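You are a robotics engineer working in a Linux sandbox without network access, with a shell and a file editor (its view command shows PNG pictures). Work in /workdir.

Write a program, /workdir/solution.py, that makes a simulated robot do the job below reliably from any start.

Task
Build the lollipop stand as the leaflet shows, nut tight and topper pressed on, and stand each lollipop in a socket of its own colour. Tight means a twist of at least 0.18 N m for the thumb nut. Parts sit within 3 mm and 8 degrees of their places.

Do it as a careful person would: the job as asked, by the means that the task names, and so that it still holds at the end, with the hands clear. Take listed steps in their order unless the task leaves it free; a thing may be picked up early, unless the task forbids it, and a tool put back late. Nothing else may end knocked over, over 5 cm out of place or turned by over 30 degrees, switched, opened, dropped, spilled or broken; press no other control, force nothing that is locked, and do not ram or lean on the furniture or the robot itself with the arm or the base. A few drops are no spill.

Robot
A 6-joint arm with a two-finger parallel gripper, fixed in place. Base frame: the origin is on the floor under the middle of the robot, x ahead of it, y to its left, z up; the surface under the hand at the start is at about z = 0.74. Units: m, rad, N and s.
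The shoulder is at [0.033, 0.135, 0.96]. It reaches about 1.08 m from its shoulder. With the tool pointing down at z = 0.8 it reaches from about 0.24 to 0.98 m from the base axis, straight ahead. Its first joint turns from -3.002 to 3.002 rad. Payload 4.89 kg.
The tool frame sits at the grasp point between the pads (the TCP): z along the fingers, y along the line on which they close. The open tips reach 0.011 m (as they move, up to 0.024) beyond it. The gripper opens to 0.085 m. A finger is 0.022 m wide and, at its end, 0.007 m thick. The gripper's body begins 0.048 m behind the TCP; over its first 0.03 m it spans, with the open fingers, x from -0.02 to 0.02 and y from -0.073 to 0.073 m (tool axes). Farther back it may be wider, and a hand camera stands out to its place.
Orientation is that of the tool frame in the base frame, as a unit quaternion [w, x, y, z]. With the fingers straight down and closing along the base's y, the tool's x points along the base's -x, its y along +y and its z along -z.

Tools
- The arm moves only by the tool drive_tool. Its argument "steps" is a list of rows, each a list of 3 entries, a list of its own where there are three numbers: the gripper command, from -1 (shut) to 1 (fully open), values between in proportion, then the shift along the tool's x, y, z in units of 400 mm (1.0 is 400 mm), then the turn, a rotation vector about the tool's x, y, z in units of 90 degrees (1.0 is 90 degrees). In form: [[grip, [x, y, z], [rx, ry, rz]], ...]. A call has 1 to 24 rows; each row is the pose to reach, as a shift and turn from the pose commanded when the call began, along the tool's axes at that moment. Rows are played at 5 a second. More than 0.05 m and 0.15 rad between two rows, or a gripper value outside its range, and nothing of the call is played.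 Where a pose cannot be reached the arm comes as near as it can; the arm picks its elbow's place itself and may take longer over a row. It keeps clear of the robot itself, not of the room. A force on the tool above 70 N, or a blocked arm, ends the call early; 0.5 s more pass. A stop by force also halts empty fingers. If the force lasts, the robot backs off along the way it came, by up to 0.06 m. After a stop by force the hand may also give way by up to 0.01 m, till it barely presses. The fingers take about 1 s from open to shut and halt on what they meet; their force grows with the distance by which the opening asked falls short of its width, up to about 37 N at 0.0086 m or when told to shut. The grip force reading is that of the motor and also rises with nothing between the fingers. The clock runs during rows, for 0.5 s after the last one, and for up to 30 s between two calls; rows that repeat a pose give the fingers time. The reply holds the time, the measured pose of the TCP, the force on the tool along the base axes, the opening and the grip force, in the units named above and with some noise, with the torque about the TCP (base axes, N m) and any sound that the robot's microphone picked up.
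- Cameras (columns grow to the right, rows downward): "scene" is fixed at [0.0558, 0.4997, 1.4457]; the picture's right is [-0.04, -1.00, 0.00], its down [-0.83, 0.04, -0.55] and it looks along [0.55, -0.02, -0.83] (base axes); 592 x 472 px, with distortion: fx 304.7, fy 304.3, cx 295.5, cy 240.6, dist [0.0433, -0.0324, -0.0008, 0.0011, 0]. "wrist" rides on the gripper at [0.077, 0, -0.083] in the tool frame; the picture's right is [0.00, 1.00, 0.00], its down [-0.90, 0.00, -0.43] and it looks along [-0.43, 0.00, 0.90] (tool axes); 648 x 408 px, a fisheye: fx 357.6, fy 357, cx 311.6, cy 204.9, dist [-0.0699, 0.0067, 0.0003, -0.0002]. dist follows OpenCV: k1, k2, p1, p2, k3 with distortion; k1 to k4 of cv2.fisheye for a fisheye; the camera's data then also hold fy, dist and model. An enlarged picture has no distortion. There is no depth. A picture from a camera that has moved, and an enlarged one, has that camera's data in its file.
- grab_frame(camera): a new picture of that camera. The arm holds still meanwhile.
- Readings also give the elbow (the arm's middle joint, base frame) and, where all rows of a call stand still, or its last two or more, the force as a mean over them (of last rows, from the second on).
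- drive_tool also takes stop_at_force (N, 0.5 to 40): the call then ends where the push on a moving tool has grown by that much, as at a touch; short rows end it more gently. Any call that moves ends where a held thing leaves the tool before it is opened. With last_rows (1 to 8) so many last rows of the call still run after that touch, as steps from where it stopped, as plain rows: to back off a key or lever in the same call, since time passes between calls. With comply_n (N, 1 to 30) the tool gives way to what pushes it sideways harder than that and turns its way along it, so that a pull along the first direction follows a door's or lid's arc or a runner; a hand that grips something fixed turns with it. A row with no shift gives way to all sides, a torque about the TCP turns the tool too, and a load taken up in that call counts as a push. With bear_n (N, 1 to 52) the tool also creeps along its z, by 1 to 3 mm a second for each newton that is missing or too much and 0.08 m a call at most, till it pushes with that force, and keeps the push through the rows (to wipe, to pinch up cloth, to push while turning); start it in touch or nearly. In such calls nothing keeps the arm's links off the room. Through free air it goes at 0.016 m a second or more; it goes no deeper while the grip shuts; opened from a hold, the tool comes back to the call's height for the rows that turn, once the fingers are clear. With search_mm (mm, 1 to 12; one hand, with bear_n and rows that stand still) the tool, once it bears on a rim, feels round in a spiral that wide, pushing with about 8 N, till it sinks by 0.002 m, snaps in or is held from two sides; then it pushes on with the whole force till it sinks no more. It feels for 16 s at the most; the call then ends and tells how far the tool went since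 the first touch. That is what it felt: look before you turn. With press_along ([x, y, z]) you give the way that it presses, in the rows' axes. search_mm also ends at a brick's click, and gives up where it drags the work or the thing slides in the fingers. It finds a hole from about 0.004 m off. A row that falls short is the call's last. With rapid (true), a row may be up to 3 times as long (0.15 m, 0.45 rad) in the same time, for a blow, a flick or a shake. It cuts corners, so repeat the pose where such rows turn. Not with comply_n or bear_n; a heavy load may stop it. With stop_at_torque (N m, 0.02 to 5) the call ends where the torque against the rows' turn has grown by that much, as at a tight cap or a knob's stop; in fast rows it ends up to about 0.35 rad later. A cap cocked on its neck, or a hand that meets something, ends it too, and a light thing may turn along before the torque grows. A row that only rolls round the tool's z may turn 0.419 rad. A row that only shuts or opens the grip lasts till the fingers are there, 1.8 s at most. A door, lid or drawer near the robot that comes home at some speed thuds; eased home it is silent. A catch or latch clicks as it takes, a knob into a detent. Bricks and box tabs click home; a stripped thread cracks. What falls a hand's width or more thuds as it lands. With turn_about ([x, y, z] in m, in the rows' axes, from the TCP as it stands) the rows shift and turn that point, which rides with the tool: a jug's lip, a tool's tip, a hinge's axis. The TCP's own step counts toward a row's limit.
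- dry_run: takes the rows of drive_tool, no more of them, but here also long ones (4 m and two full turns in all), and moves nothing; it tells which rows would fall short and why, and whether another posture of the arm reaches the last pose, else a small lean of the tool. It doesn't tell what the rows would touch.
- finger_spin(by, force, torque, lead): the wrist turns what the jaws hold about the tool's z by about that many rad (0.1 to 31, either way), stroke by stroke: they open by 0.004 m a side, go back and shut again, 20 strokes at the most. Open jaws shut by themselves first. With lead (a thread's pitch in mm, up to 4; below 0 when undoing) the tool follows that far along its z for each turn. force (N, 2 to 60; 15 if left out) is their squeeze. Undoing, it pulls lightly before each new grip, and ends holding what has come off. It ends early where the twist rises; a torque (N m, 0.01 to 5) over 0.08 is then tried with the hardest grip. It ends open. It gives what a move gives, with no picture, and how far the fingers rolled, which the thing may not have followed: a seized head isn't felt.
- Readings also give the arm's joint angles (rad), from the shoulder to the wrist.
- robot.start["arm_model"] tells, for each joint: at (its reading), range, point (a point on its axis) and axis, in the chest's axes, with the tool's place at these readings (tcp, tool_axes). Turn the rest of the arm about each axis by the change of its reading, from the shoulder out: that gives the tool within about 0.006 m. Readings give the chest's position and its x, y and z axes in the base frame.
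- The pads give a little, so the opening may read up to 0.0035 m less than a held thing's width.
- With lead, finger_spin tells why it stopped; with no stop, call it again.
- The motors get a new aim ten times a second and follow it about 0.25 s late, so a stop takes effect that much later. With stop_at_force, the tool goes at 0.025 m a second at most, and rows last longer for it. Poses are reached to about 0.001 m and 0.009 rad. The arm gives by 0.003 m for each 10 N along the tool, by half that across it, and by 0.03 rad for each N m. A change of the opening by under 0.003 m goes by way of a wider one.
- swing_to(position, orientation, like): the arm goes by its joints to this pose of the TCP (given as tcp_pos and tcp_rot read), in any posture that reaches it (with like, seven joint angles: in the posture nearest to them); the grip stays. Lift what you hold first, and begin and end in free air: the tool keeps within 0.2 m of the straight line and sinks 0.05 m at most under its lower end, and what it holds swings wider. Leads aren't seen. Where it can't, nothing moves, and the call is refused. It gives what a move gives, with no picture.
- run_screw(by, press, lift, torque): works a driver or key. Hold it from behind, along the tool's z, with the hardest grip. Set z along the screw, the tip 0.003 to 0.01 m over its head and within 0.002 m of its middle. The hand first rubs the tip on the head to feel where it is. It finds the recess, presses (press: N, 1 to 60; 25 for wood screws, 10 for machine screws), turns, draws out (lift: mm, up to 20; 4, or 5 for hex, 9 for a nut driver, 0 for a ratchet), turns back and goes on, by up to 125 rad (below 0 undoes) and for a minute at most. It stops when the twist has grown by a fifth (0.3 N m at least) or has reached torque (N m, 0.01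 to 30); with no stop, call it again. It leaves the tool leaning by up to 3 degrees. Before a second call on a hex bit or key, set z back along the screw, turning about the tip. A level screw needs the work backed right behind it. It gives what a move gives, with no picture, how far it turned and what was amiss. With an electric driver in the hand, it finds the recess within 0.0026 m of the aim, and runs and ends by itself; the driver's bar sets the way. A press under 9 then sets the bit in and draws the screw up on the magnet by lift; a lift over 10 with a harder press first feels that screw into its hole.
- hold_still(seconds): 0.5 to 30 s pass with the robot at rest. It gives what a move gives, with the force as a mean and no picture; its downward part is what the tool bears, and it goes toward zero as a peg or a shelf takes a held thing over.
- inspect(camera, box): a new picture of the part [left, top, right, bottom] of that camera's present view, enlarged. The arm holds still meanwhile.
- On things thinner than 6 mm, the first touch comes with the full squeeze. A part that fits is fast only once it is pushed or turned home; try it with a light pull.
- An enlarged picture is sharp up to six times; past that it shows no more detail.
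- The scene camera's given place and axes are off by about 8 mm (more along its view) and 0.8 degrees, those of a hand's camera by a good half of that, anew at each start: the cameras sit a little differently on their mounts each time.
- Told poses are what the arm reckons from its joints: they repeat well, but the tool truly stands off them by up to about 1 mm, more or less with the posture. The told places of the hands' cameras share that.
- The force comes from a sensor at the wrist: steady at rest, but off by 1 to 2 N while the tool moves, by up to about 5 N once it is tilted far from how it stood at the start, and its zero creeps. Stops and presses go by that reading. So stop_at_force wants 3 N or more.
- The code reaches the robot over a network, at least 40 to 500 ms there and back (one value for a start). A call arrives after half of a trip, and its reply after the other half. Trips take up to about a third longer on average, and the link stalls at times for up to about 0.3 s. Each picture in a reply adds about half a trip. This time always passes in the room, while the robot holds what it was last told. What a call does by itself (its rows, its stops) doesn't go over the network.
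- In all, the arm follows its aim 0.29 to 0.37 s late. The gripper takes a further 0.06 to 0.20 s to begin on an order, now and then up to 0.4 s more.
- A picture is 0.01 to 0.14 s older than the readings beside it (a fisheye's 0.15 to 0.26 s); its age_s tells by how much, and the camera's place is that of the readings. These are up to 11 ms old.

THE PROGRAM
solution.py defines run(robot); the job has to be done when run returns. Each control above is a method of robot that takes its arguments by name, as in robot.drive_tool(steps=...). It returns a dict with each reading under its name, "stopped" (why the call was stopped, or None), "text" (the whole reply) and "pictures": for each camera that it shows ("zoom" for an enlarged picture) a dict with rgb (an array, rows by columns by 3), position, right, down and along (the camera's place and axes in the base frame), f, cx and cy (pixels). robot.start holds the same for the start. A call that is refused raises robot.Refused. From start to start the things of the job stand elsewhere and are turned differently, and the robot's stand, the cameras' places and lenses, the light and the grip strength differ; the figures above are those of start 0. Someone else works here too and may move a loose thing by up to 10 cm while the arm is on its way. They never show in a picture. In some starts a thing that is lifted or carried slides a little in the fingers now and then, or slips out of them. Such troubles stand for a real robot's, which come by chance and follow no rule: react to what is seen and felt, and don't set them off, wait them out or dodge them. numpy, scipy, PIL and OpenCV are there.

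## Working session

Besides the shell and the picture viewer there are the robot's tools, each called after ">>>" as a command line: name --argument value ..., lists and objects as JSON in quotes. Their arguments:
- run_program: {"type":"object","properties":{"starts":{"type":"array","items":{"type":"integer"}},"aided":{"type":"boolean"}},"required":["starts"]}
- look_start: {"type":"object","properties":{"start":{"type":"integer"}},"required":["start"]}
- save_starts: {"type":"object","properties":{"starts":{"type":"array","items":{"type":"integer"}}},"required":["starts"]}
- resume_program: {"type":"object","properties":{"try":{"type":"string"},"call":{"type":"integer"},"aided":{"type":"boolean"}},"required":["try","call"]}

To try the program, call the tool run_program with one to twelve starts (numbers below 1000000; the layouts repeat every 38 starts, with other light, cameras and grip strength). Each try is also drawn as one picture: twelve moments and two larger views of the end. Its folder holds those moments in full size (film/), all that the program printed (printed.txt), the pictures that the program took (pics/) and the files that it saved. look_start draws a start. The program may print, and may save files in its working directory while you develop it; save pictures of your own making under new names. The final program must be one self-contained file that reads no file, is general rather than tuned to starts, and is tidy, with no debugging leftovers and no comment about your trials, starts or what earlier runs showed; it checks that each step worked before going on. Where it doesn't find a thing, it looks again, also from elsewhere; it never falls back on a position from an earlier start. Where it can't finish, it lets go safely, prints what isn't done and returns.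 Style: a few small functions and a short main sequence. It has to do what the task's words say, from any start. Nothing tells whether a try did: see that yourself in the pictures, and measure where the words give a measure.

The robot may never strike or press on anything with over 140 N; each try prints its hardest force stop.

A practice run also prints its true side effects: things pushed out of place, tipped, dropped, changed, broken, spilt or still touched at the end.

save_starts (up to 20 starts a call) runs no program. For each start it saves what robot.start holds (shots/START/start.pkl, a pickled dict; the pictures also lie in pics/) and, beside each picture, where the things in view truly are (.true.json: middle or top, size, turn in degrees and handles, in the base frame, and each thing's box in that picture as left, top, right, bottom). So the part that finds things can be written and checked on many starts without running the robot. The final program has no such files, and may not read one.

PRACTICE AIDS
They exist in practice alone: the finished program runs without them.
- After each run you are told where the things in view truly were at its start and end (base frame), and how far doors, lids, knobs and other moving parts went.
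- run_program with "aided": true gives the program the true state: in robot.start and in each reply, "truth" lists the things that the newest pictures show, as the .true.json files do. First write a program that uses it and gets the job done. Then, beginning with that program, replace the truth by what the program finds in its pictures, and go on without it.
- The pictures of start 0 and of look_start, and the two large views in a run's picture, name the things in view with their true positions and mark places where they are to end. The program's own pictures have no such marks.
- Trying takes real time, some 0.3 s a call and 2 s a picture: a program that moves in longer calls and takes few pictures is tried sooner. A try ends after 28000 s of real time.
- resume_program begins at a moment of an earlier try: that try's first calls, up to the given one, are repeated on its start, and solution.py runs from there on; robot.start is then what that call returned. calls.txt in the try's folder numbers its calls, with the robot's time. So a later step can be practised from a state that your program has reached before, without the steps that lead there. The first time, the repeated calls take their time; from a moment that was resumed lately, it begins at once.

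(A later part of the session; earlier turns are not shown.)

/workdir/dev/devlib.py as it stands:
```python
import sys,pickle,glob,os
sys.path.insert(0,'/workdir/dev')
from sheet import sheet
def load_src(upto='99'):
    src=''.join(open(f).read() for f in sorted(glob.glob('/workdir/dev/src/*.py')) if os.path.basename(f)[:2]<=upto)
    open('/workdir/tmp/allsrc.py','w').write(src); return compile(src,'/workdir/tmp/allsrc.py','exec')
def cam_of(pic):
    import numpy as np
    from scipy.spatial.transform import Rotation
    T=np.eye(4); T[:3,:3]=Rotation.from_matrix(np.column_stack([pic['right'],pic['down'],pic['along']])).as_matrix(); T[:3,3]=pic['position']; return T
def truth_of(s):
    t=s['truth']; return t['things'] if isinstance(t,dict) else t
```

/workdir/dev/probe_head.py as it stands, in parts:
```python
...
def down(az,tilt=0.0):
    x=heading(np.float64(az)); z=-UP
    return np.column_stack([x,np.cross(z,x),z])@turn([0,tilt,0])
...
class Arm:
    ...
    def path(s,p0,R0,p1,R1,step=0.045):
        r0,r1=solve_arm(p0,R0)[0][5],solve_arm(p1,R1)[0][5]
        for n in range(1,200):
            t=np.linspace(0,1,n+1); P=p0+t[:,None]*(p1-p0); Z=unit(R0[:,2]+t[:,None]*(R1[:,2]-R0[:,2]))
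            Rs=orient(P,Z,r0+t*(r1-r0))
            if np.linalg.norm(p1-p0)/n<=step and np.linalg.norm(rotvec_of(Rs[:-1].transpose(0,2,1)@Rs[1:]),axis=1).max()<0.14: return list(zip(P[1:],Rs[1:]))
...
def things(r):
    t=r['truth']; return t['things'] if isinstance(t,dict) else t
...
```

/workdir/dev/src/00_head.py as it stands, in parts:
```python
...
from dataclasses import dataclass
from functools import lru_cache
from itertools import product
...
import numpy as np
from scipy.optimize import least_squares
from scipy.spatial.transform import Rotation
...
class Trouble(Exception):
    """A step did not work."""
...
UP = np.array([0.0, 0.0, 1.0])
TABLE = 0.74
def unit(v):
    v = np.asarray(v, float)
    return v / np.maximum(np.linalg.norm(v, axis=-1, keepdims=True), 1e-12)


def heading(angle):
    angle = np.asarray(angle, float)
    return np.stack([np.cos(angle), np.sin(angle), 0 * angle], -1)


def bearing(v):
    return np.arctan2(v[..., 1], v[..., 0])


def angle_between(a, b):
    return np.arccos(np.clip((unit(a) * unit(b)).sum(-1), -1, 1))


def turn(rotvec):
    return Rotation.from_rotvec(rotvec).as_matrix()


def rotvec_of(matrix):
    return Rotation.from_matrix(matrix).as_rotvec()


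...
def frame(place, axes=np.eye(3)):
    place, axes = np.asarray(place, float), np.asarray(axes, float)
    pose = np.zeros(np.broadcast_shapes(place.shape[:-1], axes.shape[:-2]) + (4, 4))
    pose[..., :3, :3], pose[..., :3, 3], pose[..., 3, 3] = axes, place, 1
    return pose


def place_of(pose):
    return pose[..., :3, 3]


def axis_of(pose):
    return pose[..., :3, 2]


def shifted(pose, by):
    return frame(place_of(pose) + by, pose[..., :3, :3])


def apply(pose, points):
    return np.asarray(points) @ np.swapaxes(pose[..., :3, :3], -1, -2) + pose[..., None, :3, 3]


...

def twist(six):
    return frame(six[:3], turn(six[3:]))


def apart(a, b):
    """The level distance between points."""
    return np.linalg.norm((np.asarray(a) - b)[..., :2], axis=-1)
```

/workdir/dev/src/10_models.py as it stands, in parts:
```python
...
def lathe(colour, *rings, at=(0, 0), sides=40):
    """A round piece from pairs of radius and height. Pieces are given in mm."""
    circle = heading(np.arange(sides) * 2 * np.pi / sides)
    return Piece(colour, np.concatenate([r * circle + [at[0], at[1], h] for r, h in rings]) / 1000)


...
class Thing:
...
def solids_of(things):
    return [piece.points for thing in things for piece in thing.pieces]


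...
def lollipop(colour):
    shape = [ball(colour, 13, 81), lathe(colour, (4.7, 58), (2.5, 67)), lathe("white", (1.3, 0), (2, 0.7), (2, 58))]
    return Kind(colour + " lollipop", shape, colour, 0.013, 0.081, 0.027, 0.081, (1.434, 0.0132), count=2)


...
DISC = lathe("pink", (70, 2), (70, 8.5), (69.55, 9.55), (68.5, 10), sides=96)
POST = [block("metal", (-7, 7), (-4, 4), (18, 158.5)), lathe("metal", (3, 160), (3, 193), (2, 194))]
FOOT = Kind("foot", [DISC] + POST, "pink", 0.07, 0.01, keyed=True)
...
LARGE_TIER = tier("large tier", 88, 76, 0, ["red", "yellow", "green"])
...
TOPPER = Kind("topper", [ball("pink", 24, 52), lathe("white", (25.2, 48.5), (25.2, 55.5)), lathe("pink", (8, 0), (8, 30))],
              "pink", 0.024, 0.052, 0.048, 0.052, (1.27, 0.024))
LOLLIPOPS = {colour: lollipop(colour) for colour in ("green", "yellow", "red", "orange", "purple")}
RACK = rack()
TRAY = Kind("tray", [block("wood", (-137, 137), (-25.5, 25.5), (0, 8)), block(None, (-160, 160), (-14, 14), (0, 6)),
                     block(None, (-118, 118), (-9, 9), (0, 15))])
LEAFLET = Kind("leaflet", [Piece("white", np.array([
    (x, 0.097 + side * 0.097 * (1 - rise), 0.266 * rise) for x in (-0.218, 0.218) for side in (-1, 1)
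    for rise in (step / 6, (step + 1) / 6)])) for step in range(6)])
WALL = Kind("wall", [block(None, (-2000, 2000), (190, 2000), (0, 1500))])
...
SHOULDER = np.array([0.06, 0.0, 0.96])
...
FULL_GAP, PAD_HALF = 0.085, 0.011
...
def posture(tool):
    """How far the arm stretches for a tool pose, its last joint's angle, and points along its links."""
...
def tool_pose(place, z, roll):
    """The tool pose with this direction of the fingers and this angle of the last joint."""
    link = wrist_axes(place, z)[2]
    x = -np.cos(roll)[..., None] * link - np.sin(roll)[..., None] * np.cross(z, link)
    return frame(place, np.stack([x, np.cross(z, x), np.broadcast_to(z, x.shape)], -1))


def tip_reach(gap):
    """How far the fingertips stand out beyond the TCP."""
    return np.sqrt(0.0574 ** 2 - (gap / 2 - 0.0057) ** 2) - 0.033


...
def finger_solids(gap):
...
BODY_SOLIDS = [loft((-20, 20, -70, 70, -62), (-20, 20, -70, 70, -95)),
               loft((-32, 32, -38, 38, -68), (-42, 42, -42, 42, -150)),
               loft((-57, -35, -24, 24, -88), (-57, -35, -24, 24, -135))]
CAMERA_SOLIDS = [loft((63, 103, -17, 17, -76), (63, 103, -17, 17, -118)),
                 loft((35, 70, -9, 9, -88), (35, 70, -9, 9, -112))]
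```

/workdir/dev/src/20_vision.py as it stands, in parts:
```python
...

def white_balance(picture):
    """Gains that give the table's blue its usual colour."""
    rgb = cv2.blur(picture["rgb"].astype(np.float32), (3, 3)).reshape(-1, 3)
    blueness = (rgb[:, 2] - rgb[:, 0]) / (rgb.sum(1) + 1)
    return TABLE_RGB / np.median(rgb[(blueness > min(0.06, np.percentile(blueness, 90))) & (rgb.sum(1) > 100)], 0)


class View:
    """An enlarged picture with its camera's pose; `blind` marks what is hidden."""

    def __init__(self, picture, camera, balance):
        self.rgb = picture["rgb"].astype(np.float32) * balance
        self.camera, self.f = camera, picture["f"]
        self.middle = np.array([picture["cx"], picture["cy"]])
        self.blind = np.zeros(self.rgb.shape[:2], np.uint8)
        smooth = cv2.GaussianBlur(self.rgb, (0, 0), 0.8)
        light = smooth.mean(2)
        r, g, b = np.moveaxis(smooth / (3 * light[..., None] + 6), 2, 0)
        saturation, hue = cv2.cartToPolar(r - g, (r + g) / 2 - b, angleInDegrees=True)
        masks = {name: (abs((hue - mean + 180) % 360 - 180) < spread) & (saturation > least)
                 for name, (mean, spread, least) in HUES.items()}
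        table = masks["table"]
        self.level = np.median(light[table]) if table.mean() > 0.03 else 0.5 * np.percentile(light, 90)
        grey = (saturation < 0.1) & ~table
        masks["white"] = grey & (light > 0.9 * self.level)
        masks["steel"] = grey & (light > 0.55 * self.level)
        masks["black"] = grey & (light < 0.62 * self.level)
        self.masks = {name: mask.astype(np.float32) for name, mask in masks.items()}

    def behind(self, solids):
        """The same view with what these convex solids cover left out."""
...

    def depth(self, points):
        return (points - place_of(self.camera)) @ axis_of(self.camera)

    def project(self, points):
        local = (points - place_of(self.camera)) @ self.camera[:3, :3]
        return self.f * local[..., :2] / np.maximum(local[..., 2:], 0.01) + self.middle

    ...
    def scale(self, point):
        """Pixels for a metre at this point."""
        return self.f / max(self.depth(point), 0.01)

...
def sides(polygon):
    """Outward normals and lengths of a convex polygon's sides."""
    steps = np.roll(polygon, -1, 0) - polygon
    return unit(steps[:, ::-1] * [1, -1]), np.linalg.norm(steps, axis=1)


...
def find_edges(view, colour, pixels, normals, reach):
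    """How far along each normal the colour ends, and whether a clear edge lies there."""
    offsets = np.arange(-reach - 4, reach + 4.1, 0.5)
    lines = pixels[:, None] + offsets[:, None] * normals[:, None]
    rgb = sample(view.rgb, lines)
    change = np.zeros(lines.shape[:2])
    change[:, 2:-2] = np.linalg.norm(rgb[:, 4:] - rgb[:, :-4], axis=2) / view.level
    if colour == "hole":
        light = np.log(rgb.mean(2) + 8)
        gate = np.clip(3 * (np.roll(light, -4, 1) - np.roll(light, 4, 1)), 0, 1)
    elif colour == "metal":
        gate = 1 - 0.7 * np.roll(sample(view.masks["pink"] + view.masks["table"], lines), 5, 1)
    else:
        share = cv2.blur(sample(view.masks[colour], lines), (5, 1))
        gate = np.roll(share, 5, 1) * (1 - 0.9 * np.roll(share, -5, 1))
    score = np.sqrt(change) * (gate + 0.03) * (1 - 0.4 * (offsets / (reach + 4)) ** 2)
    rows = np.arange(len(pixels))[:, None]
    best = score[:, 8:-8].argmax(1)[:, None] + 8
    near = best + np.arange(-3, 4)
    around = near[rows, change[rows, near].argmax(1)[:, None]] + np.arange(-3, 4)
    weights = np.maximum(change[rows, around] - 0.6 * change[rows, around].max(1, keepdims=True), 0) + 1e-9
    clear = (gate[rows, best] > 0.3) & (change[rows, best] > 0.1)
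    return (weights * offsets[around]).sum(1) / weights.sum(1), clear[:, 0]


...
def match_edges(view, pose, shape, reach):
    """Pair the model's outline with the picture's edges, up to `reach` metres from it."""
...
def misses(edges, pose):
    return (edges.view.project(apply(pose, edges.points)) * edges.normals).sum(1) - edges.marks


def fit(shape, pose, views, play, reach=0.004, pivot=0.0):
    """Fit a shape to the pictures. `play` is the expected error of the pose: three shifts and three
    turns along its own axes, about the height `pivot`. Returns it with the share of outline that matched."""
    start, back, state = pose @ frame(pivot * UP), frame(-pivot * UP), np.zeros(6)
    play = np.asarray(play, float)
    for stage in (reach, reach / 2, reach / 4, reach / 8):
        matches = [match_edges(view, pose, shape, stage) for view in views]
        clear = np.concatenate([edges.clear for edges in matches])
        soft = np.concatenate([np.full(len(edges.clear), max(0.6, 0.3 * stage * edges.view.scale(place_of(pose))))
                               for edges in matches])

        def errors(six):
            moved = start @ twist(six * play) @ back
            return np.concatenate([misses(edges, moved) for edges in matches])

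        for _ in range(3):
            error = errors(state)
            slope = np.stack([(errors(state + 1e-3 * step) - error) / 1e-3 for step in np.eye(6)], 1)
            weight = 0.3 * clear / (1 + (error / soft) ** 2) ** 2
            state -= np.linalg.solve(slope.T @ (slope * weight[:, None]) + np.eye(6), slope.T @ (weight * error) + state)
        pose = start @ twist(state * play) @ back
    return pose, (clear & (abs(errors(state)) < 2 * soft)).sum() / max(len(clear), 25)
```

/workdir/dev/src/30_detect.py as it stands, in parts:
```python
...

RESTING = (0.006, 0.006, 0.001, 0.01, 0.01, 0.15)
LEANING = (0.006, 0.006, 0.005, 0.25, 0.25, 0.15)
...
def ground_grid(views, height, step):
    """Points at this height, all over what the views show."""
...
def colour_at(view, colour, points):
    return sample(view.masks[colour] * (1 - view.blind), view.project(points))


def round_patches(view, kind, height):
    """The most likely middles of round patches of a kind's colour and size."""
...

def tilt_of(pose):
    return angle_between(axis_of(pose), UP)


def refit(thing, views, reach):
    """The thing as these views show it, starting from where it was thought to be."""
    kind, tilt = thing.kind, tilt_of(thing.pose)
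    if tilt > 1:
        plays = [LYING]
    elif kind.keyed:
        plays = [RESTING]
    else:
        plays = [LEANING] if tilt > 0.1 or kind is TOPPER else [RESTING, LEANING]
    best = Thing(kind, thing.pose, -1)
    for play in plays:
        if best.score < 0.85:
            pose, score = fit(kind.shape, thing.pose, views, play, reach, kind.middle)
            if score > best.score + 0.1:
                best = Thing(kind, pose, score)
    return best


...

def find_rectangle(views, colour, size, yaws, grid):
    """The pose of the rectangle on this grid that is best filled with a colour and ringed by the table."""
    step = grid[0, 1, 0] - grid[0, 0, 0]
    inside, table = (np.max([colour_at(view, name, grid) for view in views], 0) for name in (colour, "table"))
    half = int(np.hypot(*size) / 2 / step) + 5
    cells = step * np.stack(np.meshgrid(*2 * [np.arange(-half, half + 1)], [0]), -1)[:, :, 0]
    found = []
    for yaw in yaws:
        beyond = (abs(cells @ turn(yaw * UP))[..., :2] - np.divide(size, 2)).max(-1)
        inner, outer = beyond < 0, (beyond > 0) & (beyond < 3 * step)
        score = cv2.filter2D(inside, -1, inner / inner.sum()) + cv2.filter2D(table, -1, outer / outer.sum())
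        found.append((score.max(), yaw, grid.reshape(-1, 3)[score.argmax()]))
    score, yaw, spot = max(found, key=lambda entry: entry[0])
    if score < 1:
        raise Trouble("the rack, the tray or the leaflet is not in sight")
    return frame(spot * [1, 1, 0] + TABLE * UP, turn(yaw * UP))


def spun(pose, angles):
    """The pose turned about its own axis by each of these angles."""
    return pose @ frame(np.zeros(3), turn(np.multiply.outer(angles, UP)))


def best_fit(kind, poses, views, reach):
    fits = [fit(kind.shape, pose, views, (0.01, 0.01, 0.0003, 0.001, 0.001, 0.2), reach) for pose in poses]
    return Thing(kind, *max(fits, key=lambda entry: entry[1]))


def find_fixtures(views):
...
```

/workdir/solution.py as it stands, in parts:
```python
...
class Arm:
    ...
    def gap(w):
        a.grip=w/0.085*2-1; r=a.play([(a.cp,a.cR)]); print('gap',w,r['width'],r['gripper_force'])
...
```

View /workdir/tmp/a.png

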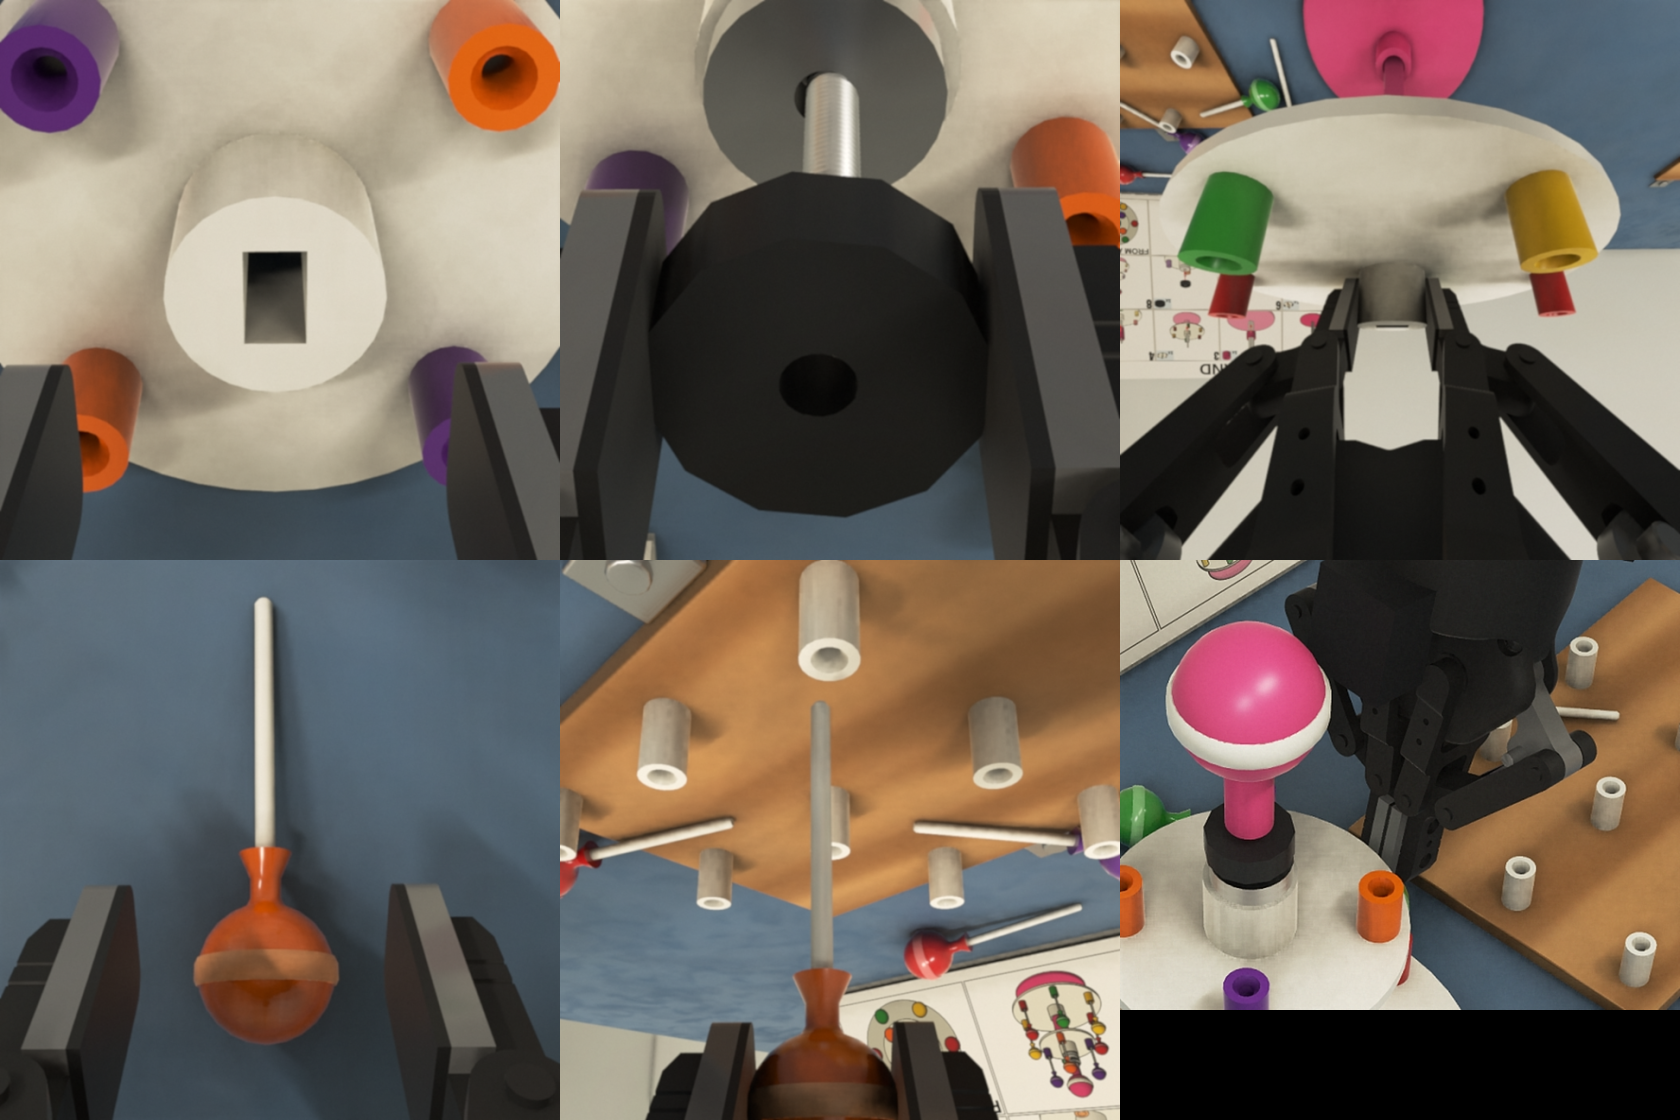

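```bash
cd /workdir
python3 - <<'E'
import re
p='dev/src/10_models.py'; s=open(p).read()
s=s.replace('lathe("white", (1.3, 0), (2, 0.7), (2, 58))','lathe("grey", (1.3, 0), (2, 0.7), (2, 58))').replace('"steel"','"grey"')
open(p,'w').write(s)
p='dev/src/20_vision.py'; s=open(p).read()
s=s.replace('''        grey = (saturation < 0.1) & ~table
        masks["white"] = grey & (light > 0.9 * self.level)
        masks["steel"] = grey & (light > 0.55 * self.level)
        masks["black"] = grey & (light < 0.62 * self.level)
''','''        plain = (saturation < 0.1) & ~table
        masks["white"] = plain & (light > 0.9 * self.level)
        masks["grey"] = plain & (light > 0.55 * self.level)
        masks["black"] = plain & (light < 0.62 * self.level)
''')
s=s.replace('(1 - 0.9 * np.roll(share, -5, 1))','(1 - 0.6 * np.roll(share, -5, 1))')
s=s.replace('''def fit(shape, pose, views, play, reach=0.004, pivot=0.0):
    """Fit a shape to the pictures. `play` is the expected error of the pose: three shifts and three
    turns along its own axes, about the height `pivot`. Returns it with the share of outline that matched."""
    start, back, state = pose @ frame(pivot * UP), frame(-pivot * UP), np.zeros(6)
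    play = np.asarray(play, float)
''','''def fit(shape, pose, views, play, reach, pivot=None):
    """Fit a shape to the pictures. `play` is the expected error of the pose: three shifts and three turns
    along its own axes or those of a pivot. Returns the pose with the share of outline that matched."""
    start = pose if pivot is None else pivot
    back, state, play = inv(start) @ pose, np.zeros(6), np.asarray(play, float)
''')
s=s.replace('''def white_balance(picture):
    """Gains that give the table's blue its usual colour."""
    rgb = cv2.blur(picture["rgb"].astype(np.float32), (3, 3)).reshape(-1, 3)
''','''def white_balance(pictures):
    """Gains that give the table's blue its usual colour."""
    rgb = np.float32([cv2.blur(picture["rgb"], (3, 3))[::4, ::4] for picture in pictures]).reshape(-1, 3)
''')
s=s.replace('''class View:
    """An enlarged picture with its camera's pose; `blind` marks what is hidden."""

    def __init__(self, picture, camera, balance):
        self.rgb = picture["rgb"].astype(np.float32) * balance
        self.camera, self.f = camera, picture["f"]
''','''class View:
    """A picture with its camera's pose, corrected by `fix`; `blind` marks what is hidden."""

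    def __init__(self, picture, balance, fix=np.eye(4)):
        self.rgb = picture["rgb"].astype(np.float32) * balance
        axes = np.column_stack([picture[name] for name in ("right", "down", "along")])
        self.camera, self.f = frame(picture["position"], turn(rotvec_of(axes))) @ fix, picture["f"]
''')
s=s.replace('''    def depth(self, points):''','''    def moved(self, fix):
        view = copy(self)
        view.camera = self.camera @ fix
        return view

    def depth(self, points):''')
open(p,'w').write(s)
p='dev/src/00_head.py'; s=open(p).read()
s=s.replace('from scipy.optimize','from numpy.linalg import inv\nfrom scipy.optimize')
s=s.replace('''def twist(six):''','''def spun(pose, angles):
    """The pose turned about its own axis by each of these angles."""
    return pose @ frame(np.zeros(3), turn(np.multiply.outer(angles, UP)))


def tilt_of(pose):
    return angle_between(axis_of(pose), UP)


def twist(six):''')
open(p,'w').write(s)
p='dev/src/30_detect.py'; s=open(p).read()
s=s.replace('''def tilt_of(pose):
    return angle_between(axis_of(pose), UP)


''','')
s=s.replace('''def spun(pose, angles):
    """The pose turned about its own axis by each of these angles."""
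    return pose @ frame(np.zeros(3), turn(np.multiply.outer(angles, UP)))


''','')
s=s.replace('views, play, reach, kind.middle)','views, play, reach, frame(thing.middle, thing.pose[:3, :3]))')
s=s[:s.index('def find_rectangle')]+'''def find_rectangle(views, colour, size, yaws, grid, allowed=1):
    """The pose of the rectangle on this grid that is best filled with a colour and ringed by the table."""
    step = grid[0, 1, 0] - grid[0, 0, 0]
    inside, table = (np.max([colour_at(view, name, grid) for view in views], 0) for name in (colour, "table"))
    half = int(np.hypot(*size) / 2 / step) + 5
    cells = step * np.stack(np.meshgrid(*2 * [np.arange(-half, half + 1)], [0]), -1)[:, :, 0]
    found = []
    for yaw in yaws:
        beyond = (abs(cells @ turn(yaw * UP))[..., :2] - np.divide(size, 2)).max(-1)
        inner, outer = beyond < 0, (beyond > 0) & (beyond < 3 * step)
        score = allowed * (cv2.filter2D(inside, -1, inner / inner.sum()) + cv2.filter2D(table, -1, outer / outer.sum()))
        found.append((score.max(), yaw, grid.reshape(-1, 3)[score.argmax()]))
    score, yaw, spot = max(found, key=lambda entry: entry[0])
    if score < 1:
        raise Trouble("the rack, the tray or the leaflet is not in sight")
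    return frame(spot * [1, 1, 0] + TABLE * UP, turn(yaw * UP))


def best_fit(shape, poses, views, play, reach):
    return max((fit(shape, pose, views, play, reach) for pose in poses), key=lambda entry: entry[1])


def find_fixtures(views):
    """The rack, the tray, the leaflet that stands behind the rack, and the wall behind that."""
    grid, yaws = ground_grid(views, TABLE + 0.008, 0.006), np.radians(np.arange(0, 180, 3))
    board = find_rectangle(views, "wood", (0.218, 0.159), yaws, grid)
    rack = Thing(RACK, *best_fit(RACK.shape, spun(board, [0, np.pi]), views, FLAT, 0.008))
    views = [view.behind(solids_of([rack])) for view in views]
    board = find_rectangle(views, "wood", (0.274, 0.051), yaws, grid)
    tray = Thing(TRAY, *fit(TRAY.shape, board, views, FLAT, 0.008))
    front = rack.pose if place_of(rack.pose) @ rack.pose[:3, 1] > 0 else spun(rack.pose, np.pi)
    behind_rack = (abs(apply(inv(front), grid)[..., :2] - [0, 0.25]) < [0.4, 0.2]).all(-1)
    yaws = bearing(front[:3, 0]) + np.radians(np.arange(-20, 21, 2))
    edge = find_rectangle(views, "white", (0.436, 0.04), yaws, grid, behind_rack) @ frame([0, -0.02, 0])
    leaflet = Thing(LEAFLET, *fit(LEAFLET.shape, edge, views, FLAT, 0.03))
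    return [rack, tray, leaflet, Thing(WALL, frame(place_of(leaflet.pose), front[:3, :3]))]


def bare_places(views):
    """Points with nothing but table around them."""
    grid = ground_grid(views, TABLE, 0.01)
    table = np.max([colour_at(view, "table", grid) for view in views], 0)
    return grid[::4, ::4][cv2.erode(table, np.ones((7, 7)))[::4, ::4] > 0.5]


def find_foot(view):
    """The pose of the foot's disc, or None."""
    fits = [fit([DISC], frame(spot - FOOT.middle * UP), [view], (0.02, 0.02, 0.005, 1e-6, 1e-6, 1e-6), 0.015)
            for spot in round_patches(view, FOOT, TABLE + FOOT.middle)]
    return next((pose for pose, score in fits if score > 0.5), None)


def find_fingertips(views, guess):
    """The pixel of the shut fingers' edge: their outline is the one thing that is never table."""
    solid = np.uint8(np.mean([view.masks["table"] for view in views], 0) < 0.1)
    labels = cv2.connectedComponents(cv2.morphologyEx(solid, cv2.MORPH_OPEN, np.ones((9, 9))))[1]
    fingers = labels == labels[int(guess[1]) + 60, int(guess[0])]
    top = np.argmax(fingers.sum(1) > 20)
    tips = np.array([np.flatnonzero(fingers[top + 10]).mean(), top])
    if np.linalg.norm(tips - guess) > 60:
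        raise Trouble("the fingertips are not in sight")
    return tips


def calibrate(views, tips, tips_pixel):
    """The error of the camera's given pose, and the foot's pose, from views of the foot. `tips` holds
    the place of the fingertips for each view."""
    discs = [find_foot(view) for view in views]
    if any(disc is None for disc in discs):
        raise Trouble("the foot is not in sight")
    matches = [match_edges(view, disc, [DISC], 0.002) for view, disc in zip(views, discs)]
    play = np.array([0.005] * 3 + [0.01] * 3 + [0.02, 0.02, 0.001])
    middle = np.mean([place_of(disc) for disc in discs], 0) * [1, 1, 0] + TABLE * UP

    def errors(state):
        fix, foot = twist((state * play)[:6]), frame(middle + (state * play)[6:])
        rims = [misses(edges._replace(view=edges.view.moved(fix)), foot)[edges.clear] for edges in matches]
        seen = np.mean([view.moved(fix).project(point) for view, point in zip(views, tips)], 0)
        return np.concatenate([*rims, np.tile(seen - tips_pixel, 30), state])

    state = least_squares(errors, np.zeros(9), loss="soft_l1", f_scale=0.7).x
    if np.percentile(abs(errors(state)), 85) > 1.2:
        raise Trouble("the pictures of the foot disagree")
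    return twist((state * play)[:6]), frame(middle + (state * play)[6:])


def find_post(disc, views):
    """The foot, turned as its flat post is."""
    yaws = np.radians(np.arange(0, 180, 15))
    return Thing(FOOT, *best_fit(POST, spun(disc, yaws), views, (0.0005, 0.0005, 0.0005, 1e-6, 1e-6, 0.2), 0.003))
'''
s=s.replace('''RESTING = (''','''FLAT = (0.01, 0.01, 0.0003, 0.001, 0.001, 0.2)
RESTING = (''')
open(p,'w').write(s)
E
cat > dev/src/40_plan.py <<'E'


# ---------------------------------------------------------------- keeping clear

BACK_OFF, MAX_REACH = 0.025, 0.808


class Relief:
    """How high things stand over each point of the table. Whatever is above it can come straight down."""

    CELL, CORNER, SIZE = 0.002, np.array([-0.8, -1.4]), 1400

    def __init__(self, solids, ground=TABLE):
        self.solids, self.ground, self.maps = sorted(solids, key=lambda points: points[:, 2].max()), ground, {}

    def widened(self, margin):
        if margin not in self.maps:
            heights = self.maps[margin] = np.full((self.SIZE, self.SIZE), self.ground, np.float32)
            for points in self.solids:
                rim = cv2.convexHull(np.int32(16 * (points[:, :2] - self.CORNER) / self.CELL))
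                top = max(points[:, 2].max(), self.ground)
                cv2.fillConvexPoly(heights, rim, top, shift=4)
                cv2.polylines(heights, [rim], True, top, int(2 * margin / self.CELL), shift=4)
        return self.maps[margin]

    def rise(self, points, margin):
        """How far each set of points has to rise to clear what stands within this margin of it."""
        cells = np.int32((points[..., :2] - self.CORNER) / self.CELL + 0.5).clip(0, self.SIZE - 1)
        return (self.widened(margin)[cells[..., 1], cells[..., 0]] - points[..., 2]).max(-1)


def skin(solids, spacing):
    """Points all over the faces of these lofts."""
    points = []
    for corners in solids:
        counts = [int(np.linalg.norm(np.diff(corners, axis=axis), axis=-1).max() / spacing) + 2 for axis in range(3)]
        grid = np.einsum("ai,bj,ck,ijkd->abcd", *[np.linspace([1, 0], [0, 1], count) for count in counts], corners)
        outside = np.ones(counts, bool)
        outside[1:-1, 1:-1, 1:-1] = False
        points.append(grid[outside])
    return np.concatenate(points)


@lru_cache(None)
def finger_points(width, gap):
    """Where the fingers pass between this opening and this grip."""
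    return skin(finger_solids(gap) + finger_solids(width)[:2] + finger_solids(width)[4:6], 0.007)


def part_points(kind):
    rims = np.concatenate([piece.points[::3] for piece in kind.shape])
    return np.concatenate([rims * scale for scale in product(*[[1, 0.7, 0.4, 0.1]] * 3) if scale[0] == scale[1]])


BODY_POINTS = skin(BODY_SOLIDS + CAMERA_SOLIDS, 0.014)
BODY_POINTS = np.concatenate([BODY_POINTS, BODY_POINTS - BACK_OFF * UP])
HAND_POINTS = np.concatenate([BODY_POINTS, finger_points(0, FULL_GAP)])


def line(poses, step=0.04):
    """Rows along these poses, at most a step and 0.13 rad apart."""
    poses = np.asarray(poses)
    turns = rotvec_of(np.swapaxes(poses[:-1, :3, :3], 1, 2) @ poses[1:, :3, :3])
    shifts = np.diff(place_of(poses), axis=0)
    efforts = np.maximum(np.linalg.norm(shifts, axis=1) / step, np.linalg.norm(turns, axis=1) / 0.13) + 1e-9
    ends = np.cumsum(efforts)
    marks = np.linspace(0, ends[-1], int(ends[-1]) + 2)[1:]
    leg = np.searchsorted(ends, marks).clip(0, len(ends) - 1)
    share = (1 - (ends[leg] - marks) / efforts[leg])[:, None]
    return list(frame(place_of(poses[leg]) + share * shifts[leg], poses[leg, :3, :3] @ turn(share * turns[leg])))


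def within_reach(tools):
    """These poses, drawn toward the shoulder where they are too far."""
    for _ in range(4):
        excess = np.maximum(posture(tools).reach - MAX_REACH - 0.003, 0)[..., None]
        tools = shifted(tools, -excess * unit((place_of(tools) - SHOULDER) * [1, 1, 0]))
    return tools


def crossing(start, end, relief, points):
    """Rows that take the tool straight up, over whatever is in the way, and straight down."""
    ends = np.array([start, end])
    rolls, offsets = posture(ends).roll, place_of(ends) - SHOULDER
    size = max(apart(*offsets) / 0.015, abs(rolls[1] - rolls[0]) / 0.1, angle_between(*axis_of(ends)) / 0.06)
    blend = np.linspace([1, 0], [0, 1], int(size) + 2)
    level = blend @ offsets * [1, 1, 0]
    level = unit(level) * np.maximum(apart(level, 0), blend @ np.minimum(apart(offsets, 0), 0.45))[:, None]
    tools = tool_pose(SHOULDER + level + blend @ offsets * UP, unit(blend @ axis_of(ends)), blend @ rolls)
    for _ in range(2):
        rise = np.maximum(relief.rise(apply(tools, points), 0.016) + 0.02, relief.rise(posture(tools).links, 0.07) + 0.07)
        heights = maximum_filter1d(tools[:, 2, 3] + np.maximum(rise, 0), 5)
        tools[:, 2, 3] = np.minimum(np.maximum.accumulate(heights), np.maximum.accumulate(heights[::-1])[::-1])
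        tools = within_reach(tools)
    return line([start, tools[0]]) + line(tools) + line([tools[-1], end])


# ---------------------------------------------------------------- choosing how to hold a part

LEANS, SPINS = np.radians(np.arange(-10, 111, 10)), np.radians(np.arange(0, 360, 10))
OPENINGS = ((0.018, 0.005, 0), (0.014, 0.002, 0.7), (0.007, 0.002, 2))  # beyond the part's width, margin, cost
HALT_COST = 4

Spot = namedtuple("Spot", "pose entry host onward")  # where a part may be put, and what it costs to go on from there
Grip = namedtuple("Grip", "cost tool gap")


def holds(kind):
    """Tool poses in a part's frame, for each lean from its axis and each spin about it."""
    axes = turn(np.outer(np.pi - LEANS, [0, 1, 0]))
    heights = np.maximum(kind.grip, 0.0013 + PAD_HALF * (np.cos(LEANS) + abs(np.sin(LEANS))))
    leaning = frame(np.outer(heights, UP) - (tip_reach(kind.width) - PAD_HALF) * axes[:, :, 2], axes)
    return spun(np.eye(4), SPINS) @ leaning[:, None]


def judge(relief, kind, tools):
    """For each tool pose: its cost (endless where it won't do), the pose raised as far as the
    fingers need, and the opening to use there."""
    arm, tilt, skew = posture(tools), np.pi - tilt_of(tools), abs(tools[..., 2, 1])
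    reach = np.maximum(arm.reach, posture(shifted(tools, 0.05 * UP)).reach)
    strain = ((tilt / 0.7) ** 2 + (skew / 0.2) ** 2 + 0.1 * abs(arm.roll) + (np.maximum(reach - 0.76, 0) / 0.04) ** 2
              + (np.maximum(0.2 - arm.span, 0) / 0.1) ** 2)
    good = (tilt < 1.02) & (skew < 0.38) & (reach < MAX_REACH) & (arm.span > 0.06) & (abs(arm.roll) < 3)
    good[good] = relief.rise(arm.links[good], 0.07) < -0.07
    good[good] = relief.rise(apply(tools[good], BODY_POINTS), 0.008) < -0.006
    costs, rises = np.full((2, len(OPENINGS)) + good.shape, np.inf)
    for level, (extra, margin, cost) in enumerate(OPENINGS):
        fingers = apply(tools[good], finger_points(kind.width, kind.width + extra))
        rises[level][good] = rise = np.maximum(relief.rise(fingers, margin) + 0.0012, 0)
        costs[level][good] = np.where(rise < min(0.006, 0.35 * kind.length), strain[good] + cost + rise / 0.003, np.inf)
    best = costs.argmin(0)
    rise = np.minimum(np.take_along_axis(rises, best[None], 0)[0], 1)
    return Grip(costs.min(0), shifted(tools, rise[..., None] * UP), kind.width + np.array(OPENINGS)[best, 0])


def cheapest(grips, extra=0):
    total = grips.cost + extra
    best = np.unravel_index(total.argmin(), total.shape)
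    return Grip(total[best], grips.tool[best], grips.gap[best])


def cost_of_spot(relief, kind, spot):
    """The cost of putting a part there, for each hold that it may come in."""
    cost = judge(relief, kind, spot.pose @ holds(kind)).cost
    if kind.keyed and spot.host:
        return np.minimum(cost, np.roll(cost, len(SPINS) // 2, 1))
    return cost.min(1, keepdims=True) + 0 * SPINS


def plan_pick(scene, thing, goals):
    """The best grip on a thing, and the spots to take it to: the goals and, where it has to change
    its hold on the way, halts. Without goals, any halt will do."""
    kind, others = thing.kind, solids_of(scene.things(but=thing))
    relief = Relief(others)
    own = [piece.points for piece in thing.pieces if piece.colour and kind.keyed and piece.colour != "hole"]
    poses = [thing.pose]
    if kind.count == 1 and kind is not TOPPER and tilt_of(thing.pose) > 1:
        poses.append(thing.pose @ frame(kind.length * UP, turn([np.pi, 0, 0])))
    picks = judge(Relief(others + own), kind, np.array(poses)[:, None, None] @ holds(kind))
    onward = np.min([cost_of_spot(relief, kind, goal) for goal in goals] or [np.inf], 0)
    if goals and cheapest(picks, onward).cost < picks.cost.min() + 2 * HALT_COST or picks.cost.min() == np.inf:
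        return cheapest(picks, onward), goals
    halts = scene.halts(thing)
    costs = [cost_of_spot(relief, kind, halt) for halt in halts]
    for _ in range(2):
        halts = [halt._replace(onward=HALT_COST + (cost + (onward if goals else 0)).min())
                 for halt, cost in zip(halts, costs)]
        onward = reduce(np.minimum, [cost + halt.onward for halt, cost in zip(halts, costs)], onward)
    return cheapest(picks, onward), goals + halts


def plan_put(scene, kind, hold, spots, tool):
    """The best of these spots for a part that has this pose in the hand, and the grip that leaves it there."""
    relief, options = Relief(solids_of(scene.things())), []
    for spot in spots:
        tools = spun(spot.pose, np.array([0, np.pi]) if kind.keyed and spot.host else SPINS) @ inv(hold)
        effort = 0.3 * abs(posture(tools).roll - posture(tool).roll) + 3 * apart(place_of(tools), place_of(tool))
        options.append((cheapest(judge(relief, kind, tools), spot.onward + effort), spot))
    return min(options, key=lambda option: option[0].cost, default=(Grip(np.inf, None, None), None))
E
sed -i 's/^from functools import lru_cache/from functools import lru_cache, reduce/; s/^from scipy.optimize/from scipy.ndimage import maximum_filter1d\nfrom scipy.optimize/' dev/src/00_head.py
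cat > dev/src/50_arm.py <<'E'


# ---------------------------------------------------------------- the robot

WIDE, NEAR = [106, 0, 518, 230], [150, 70, 474, 270]
SHUT_TIPS = np.array([0.011, 0, 0.0195])


class Arm:
    """The robot with its last readings, the pose last asked of it, and its camera's corrections."""

    def __init__(self, robot):
        self.robot, self.reply = robot, robot.start
        self.aim, self.readings, self.gap = self.pose, 1, FULL_GAP
        self.fix, self.balance = np.eye(4), None

    @property
    def pose(self):
        return frame(self.reply["tcp_pos"], Rotation.from_quat(np.roll(self.reply["tcp_rot"], -1)).as_matrix())

    @property
    def width(self):
        return self.reply["width"]

    def call(self, control, **arguments):
        try:
            self.reply = getattr(self.robot, control)(**arguments)
        except self.robot.Refused as refusal:
            raise Trouble(str(refusal)) from refusal
        return self.reply

    def track(self, aim):
        """Rows count from the pose last asked, which is never told: average it from the readings."""
        error = inv(aim) @ self.pose
        six = np.concatenate([place_of(error), rotvec_of(error[:3, :3])])
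        lost = np.linalg.norm(six[:3]) > 0.003 or np.linalg.norm(six[3:]) > 0.03
        self.readings = 1 if lost else min(self.readings + 1, 5)
        self.aim = aim @ twist(six / self.readings)

    def drive(self, poses, **options):
        """Play rows. Returns why they were stopped, or None."""
        for first in range(0, len(poses), 20):
            chunk = np.array(poses[first:first + 20])
            rows = [[2 * float(self.gap) / FULL_GAP - 1, (place_of(row) / 0.4).tolist(),
                     (rotvec_of(row[:3, :3]) / (np.pi / 2)).tolist()] for row in inv(self.aim) @ chunk]
            stopped = self.call("drive_tool", steps=rows, **options)["stopped"]
            self.track(self.pose if stopped else chunk[-1])
            if stopped:
                self.readings = 0
                return stopped
        return None

    def move(self, rows):
        """Play rows that lead through free air."""
        stopped = self.drive(rows + rows[-1:])
        if stopped or np.linalg.norm(place_of(self.pose) - place_of(rows[-1])) > 0.01:
            raise Trouble(stopped or "the arm fell short")

    def slide(self, *poses):
        """Go straight from pose to pose."""
        self.move([row for leg in zip((self.aim,) + poses, poses) for row in line(leg)])

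    def travel(self, goal, relief, held=np.zeros((0, 3))):
        self.move(crossing(self.aim, goal, relief, np.concatenate([HAND_POINTS, held])))

    def set_gap(self, gap):
        self.gap = gap
        self.drive(2 * [self.aim])

    def snap(self, box=WIDE):
        return self.call("inspect", camera="wrist", box=box)["pictures"]["zoom"], self.pose, self.width

    def view(self, picture, tool, width):
        hand = [apply(tool, solid.reshape(-1, 3)) for solid in finger_solids(width) + BODY_SOLIDS]
        return View(picture, self.balance, self.fix).behind(hand)

    def look(self, box=WIDE):
        return self.view(*self.snap(box))


def lookout(target, height, roll=0.0, lean=0.0, angle=0.2):
    """A tool pose at this height from which the camera sees a point at this angle from the fingers'
    direction. The fingers lean away from the robot by `lean`."""
    z = np.sin(lean) * heading(bearing(target - SHOULDER)) - np.cos(lean) * UP
    tool = tool_pose(target * [1, 1, 0] + height * UP, z, np.float64(roll))
    for _ in range(3):
        eye, ray = apply(tool, [0.077, 0, -0.083])[0], tool[:3, :3] @ [-np.sin(angle), 0, np.cos(angle)]
        tool = tool_pose(place_of(tool) + target - (eye + ray * (target[2] - eye[2]) / ray[2]), z, np.float64(roll))
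    return within_reach(tool)


def survey_poses(foot, turned=0.0):
    """Tool poses whose pictures cover the table round the foot."""
    middle = bearing(foot - SHOULDER) + 0.13 + turned
    rows = [(0.83, 1.24, 0.11, angle) for angle in (-0.6, -0.2, 0.2, 0.6)]
    rows += [(0.5, 1.15, 0, angle) for angle in (0.6, 0, -0.6)]
    return [lookout(SHOULDER * [1, 1, 0] + radius * heading(middle + angle) + TABLE * UP, height, 3 * turned, lean)
            for radius, height, lean, angle in rows]


def foot_poses(foot):
    """Tool poses that show the foot from five sides."""
    return [lookout(foot, *way) for way in ((1.06, -2.2, 0, 0), (1.06, -1.1, 0.3, 0.25), (1.06, 0, -0.2, 0),
                                            (1.12, 1.1, 0.2, 0.3), (1.06, 2.2, 0, 0))]
E
python3 -c "
import sys;sys.path.insert(0,'dev')
from devlib import *
exec(load_src('50'))
print(len(BODY_POINTS),len(finger_points(.027,.041)),len(HAND_POINTS),len(part_points(LARGE_TIER)),len(part_points(LOLLIPOPS['red'])))
for r in (.46,.79):
  f=r*heading(.5)+TABLE*UP
  for T in survey_poses(f)+foot_poses(f): print(place_of(T).round(2),round(apart(place_of(T),SHOULDER),2),np.round(posture(T)[:3],2))
"
```

```text
1152 1424 2544 4080 4704
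[0.79 0.08 1.24] 0.73 [ 0.78  0.59 -0.  ]
[0.7  0.36 1.24] 0.73 [ 0.78  0.59 -0.  ]
[0.51 0.58 1.24] 0.73 [ 0.78  0.59 -0.  ]
[0.25 0.71 1.24] 0.73 [ 0.78  0.59 -0.  ]
[0.18 0.46 1.15] 0.48 [0.56 0.36 0.  ]
[0.42 0.31 1.15] 0.48 [0.56 0.36 0.  ]
[0.53 0.05 1.15] 0.48 [0.56 0.36 0.  ]
[0.34 0.26 1.06] 0.38 [ 0.43  0.26 -2.2 ]
[0.3  0.14 1.06] 0.28 [ 0.31  0.06 -1.1 ]
[0.53 0.28 1.06] 0.55 [0.6  0.48 0.  ]
[0.29 0.23 1.12] 0.32 [0.4  0.14 1.1 ]
[0.36 0.16 1.06] 0.34 [0.4  0.21 2.2 ]
[0.79 0.06 1.24] 0.73 [ 0.78  0.59 -0.  ]
[0.71 0.34 1.24] 0.73 [0.78 0.59 0.  ]
[0.53 0.56 1.24] 0.73 [ 0.78  0.59 -0.  ]
[0.27 0.7  1.24] 0.73 [ 0.78  0.59 -0.  ]
[0.2  0.46 1.15] 0.48 [0.56 0.36 0.  ]
[0.43 0.3  1.15] 0.48 [0.56 0.36 0.  ]
[0.54 0.04 1.15] 0.48 [0.56 0.36 0.  ]
[0.63 0.42 1.06] 0.7 [ 0.68  0.59 -2.2 ]
[0.6  0.3  1.06] 0.62 [ 0.53  0.43 -1.1 ]
[0.74 0.4  1.06] 0.79 [ 0.81  0.73 -0.02]
[0.57 0.38 1.12] 0.64 [0.61 0.48 1.1 ]
[0.67 0.31 1.06] 0.68 [0.66 0.57 2.2 ]
```

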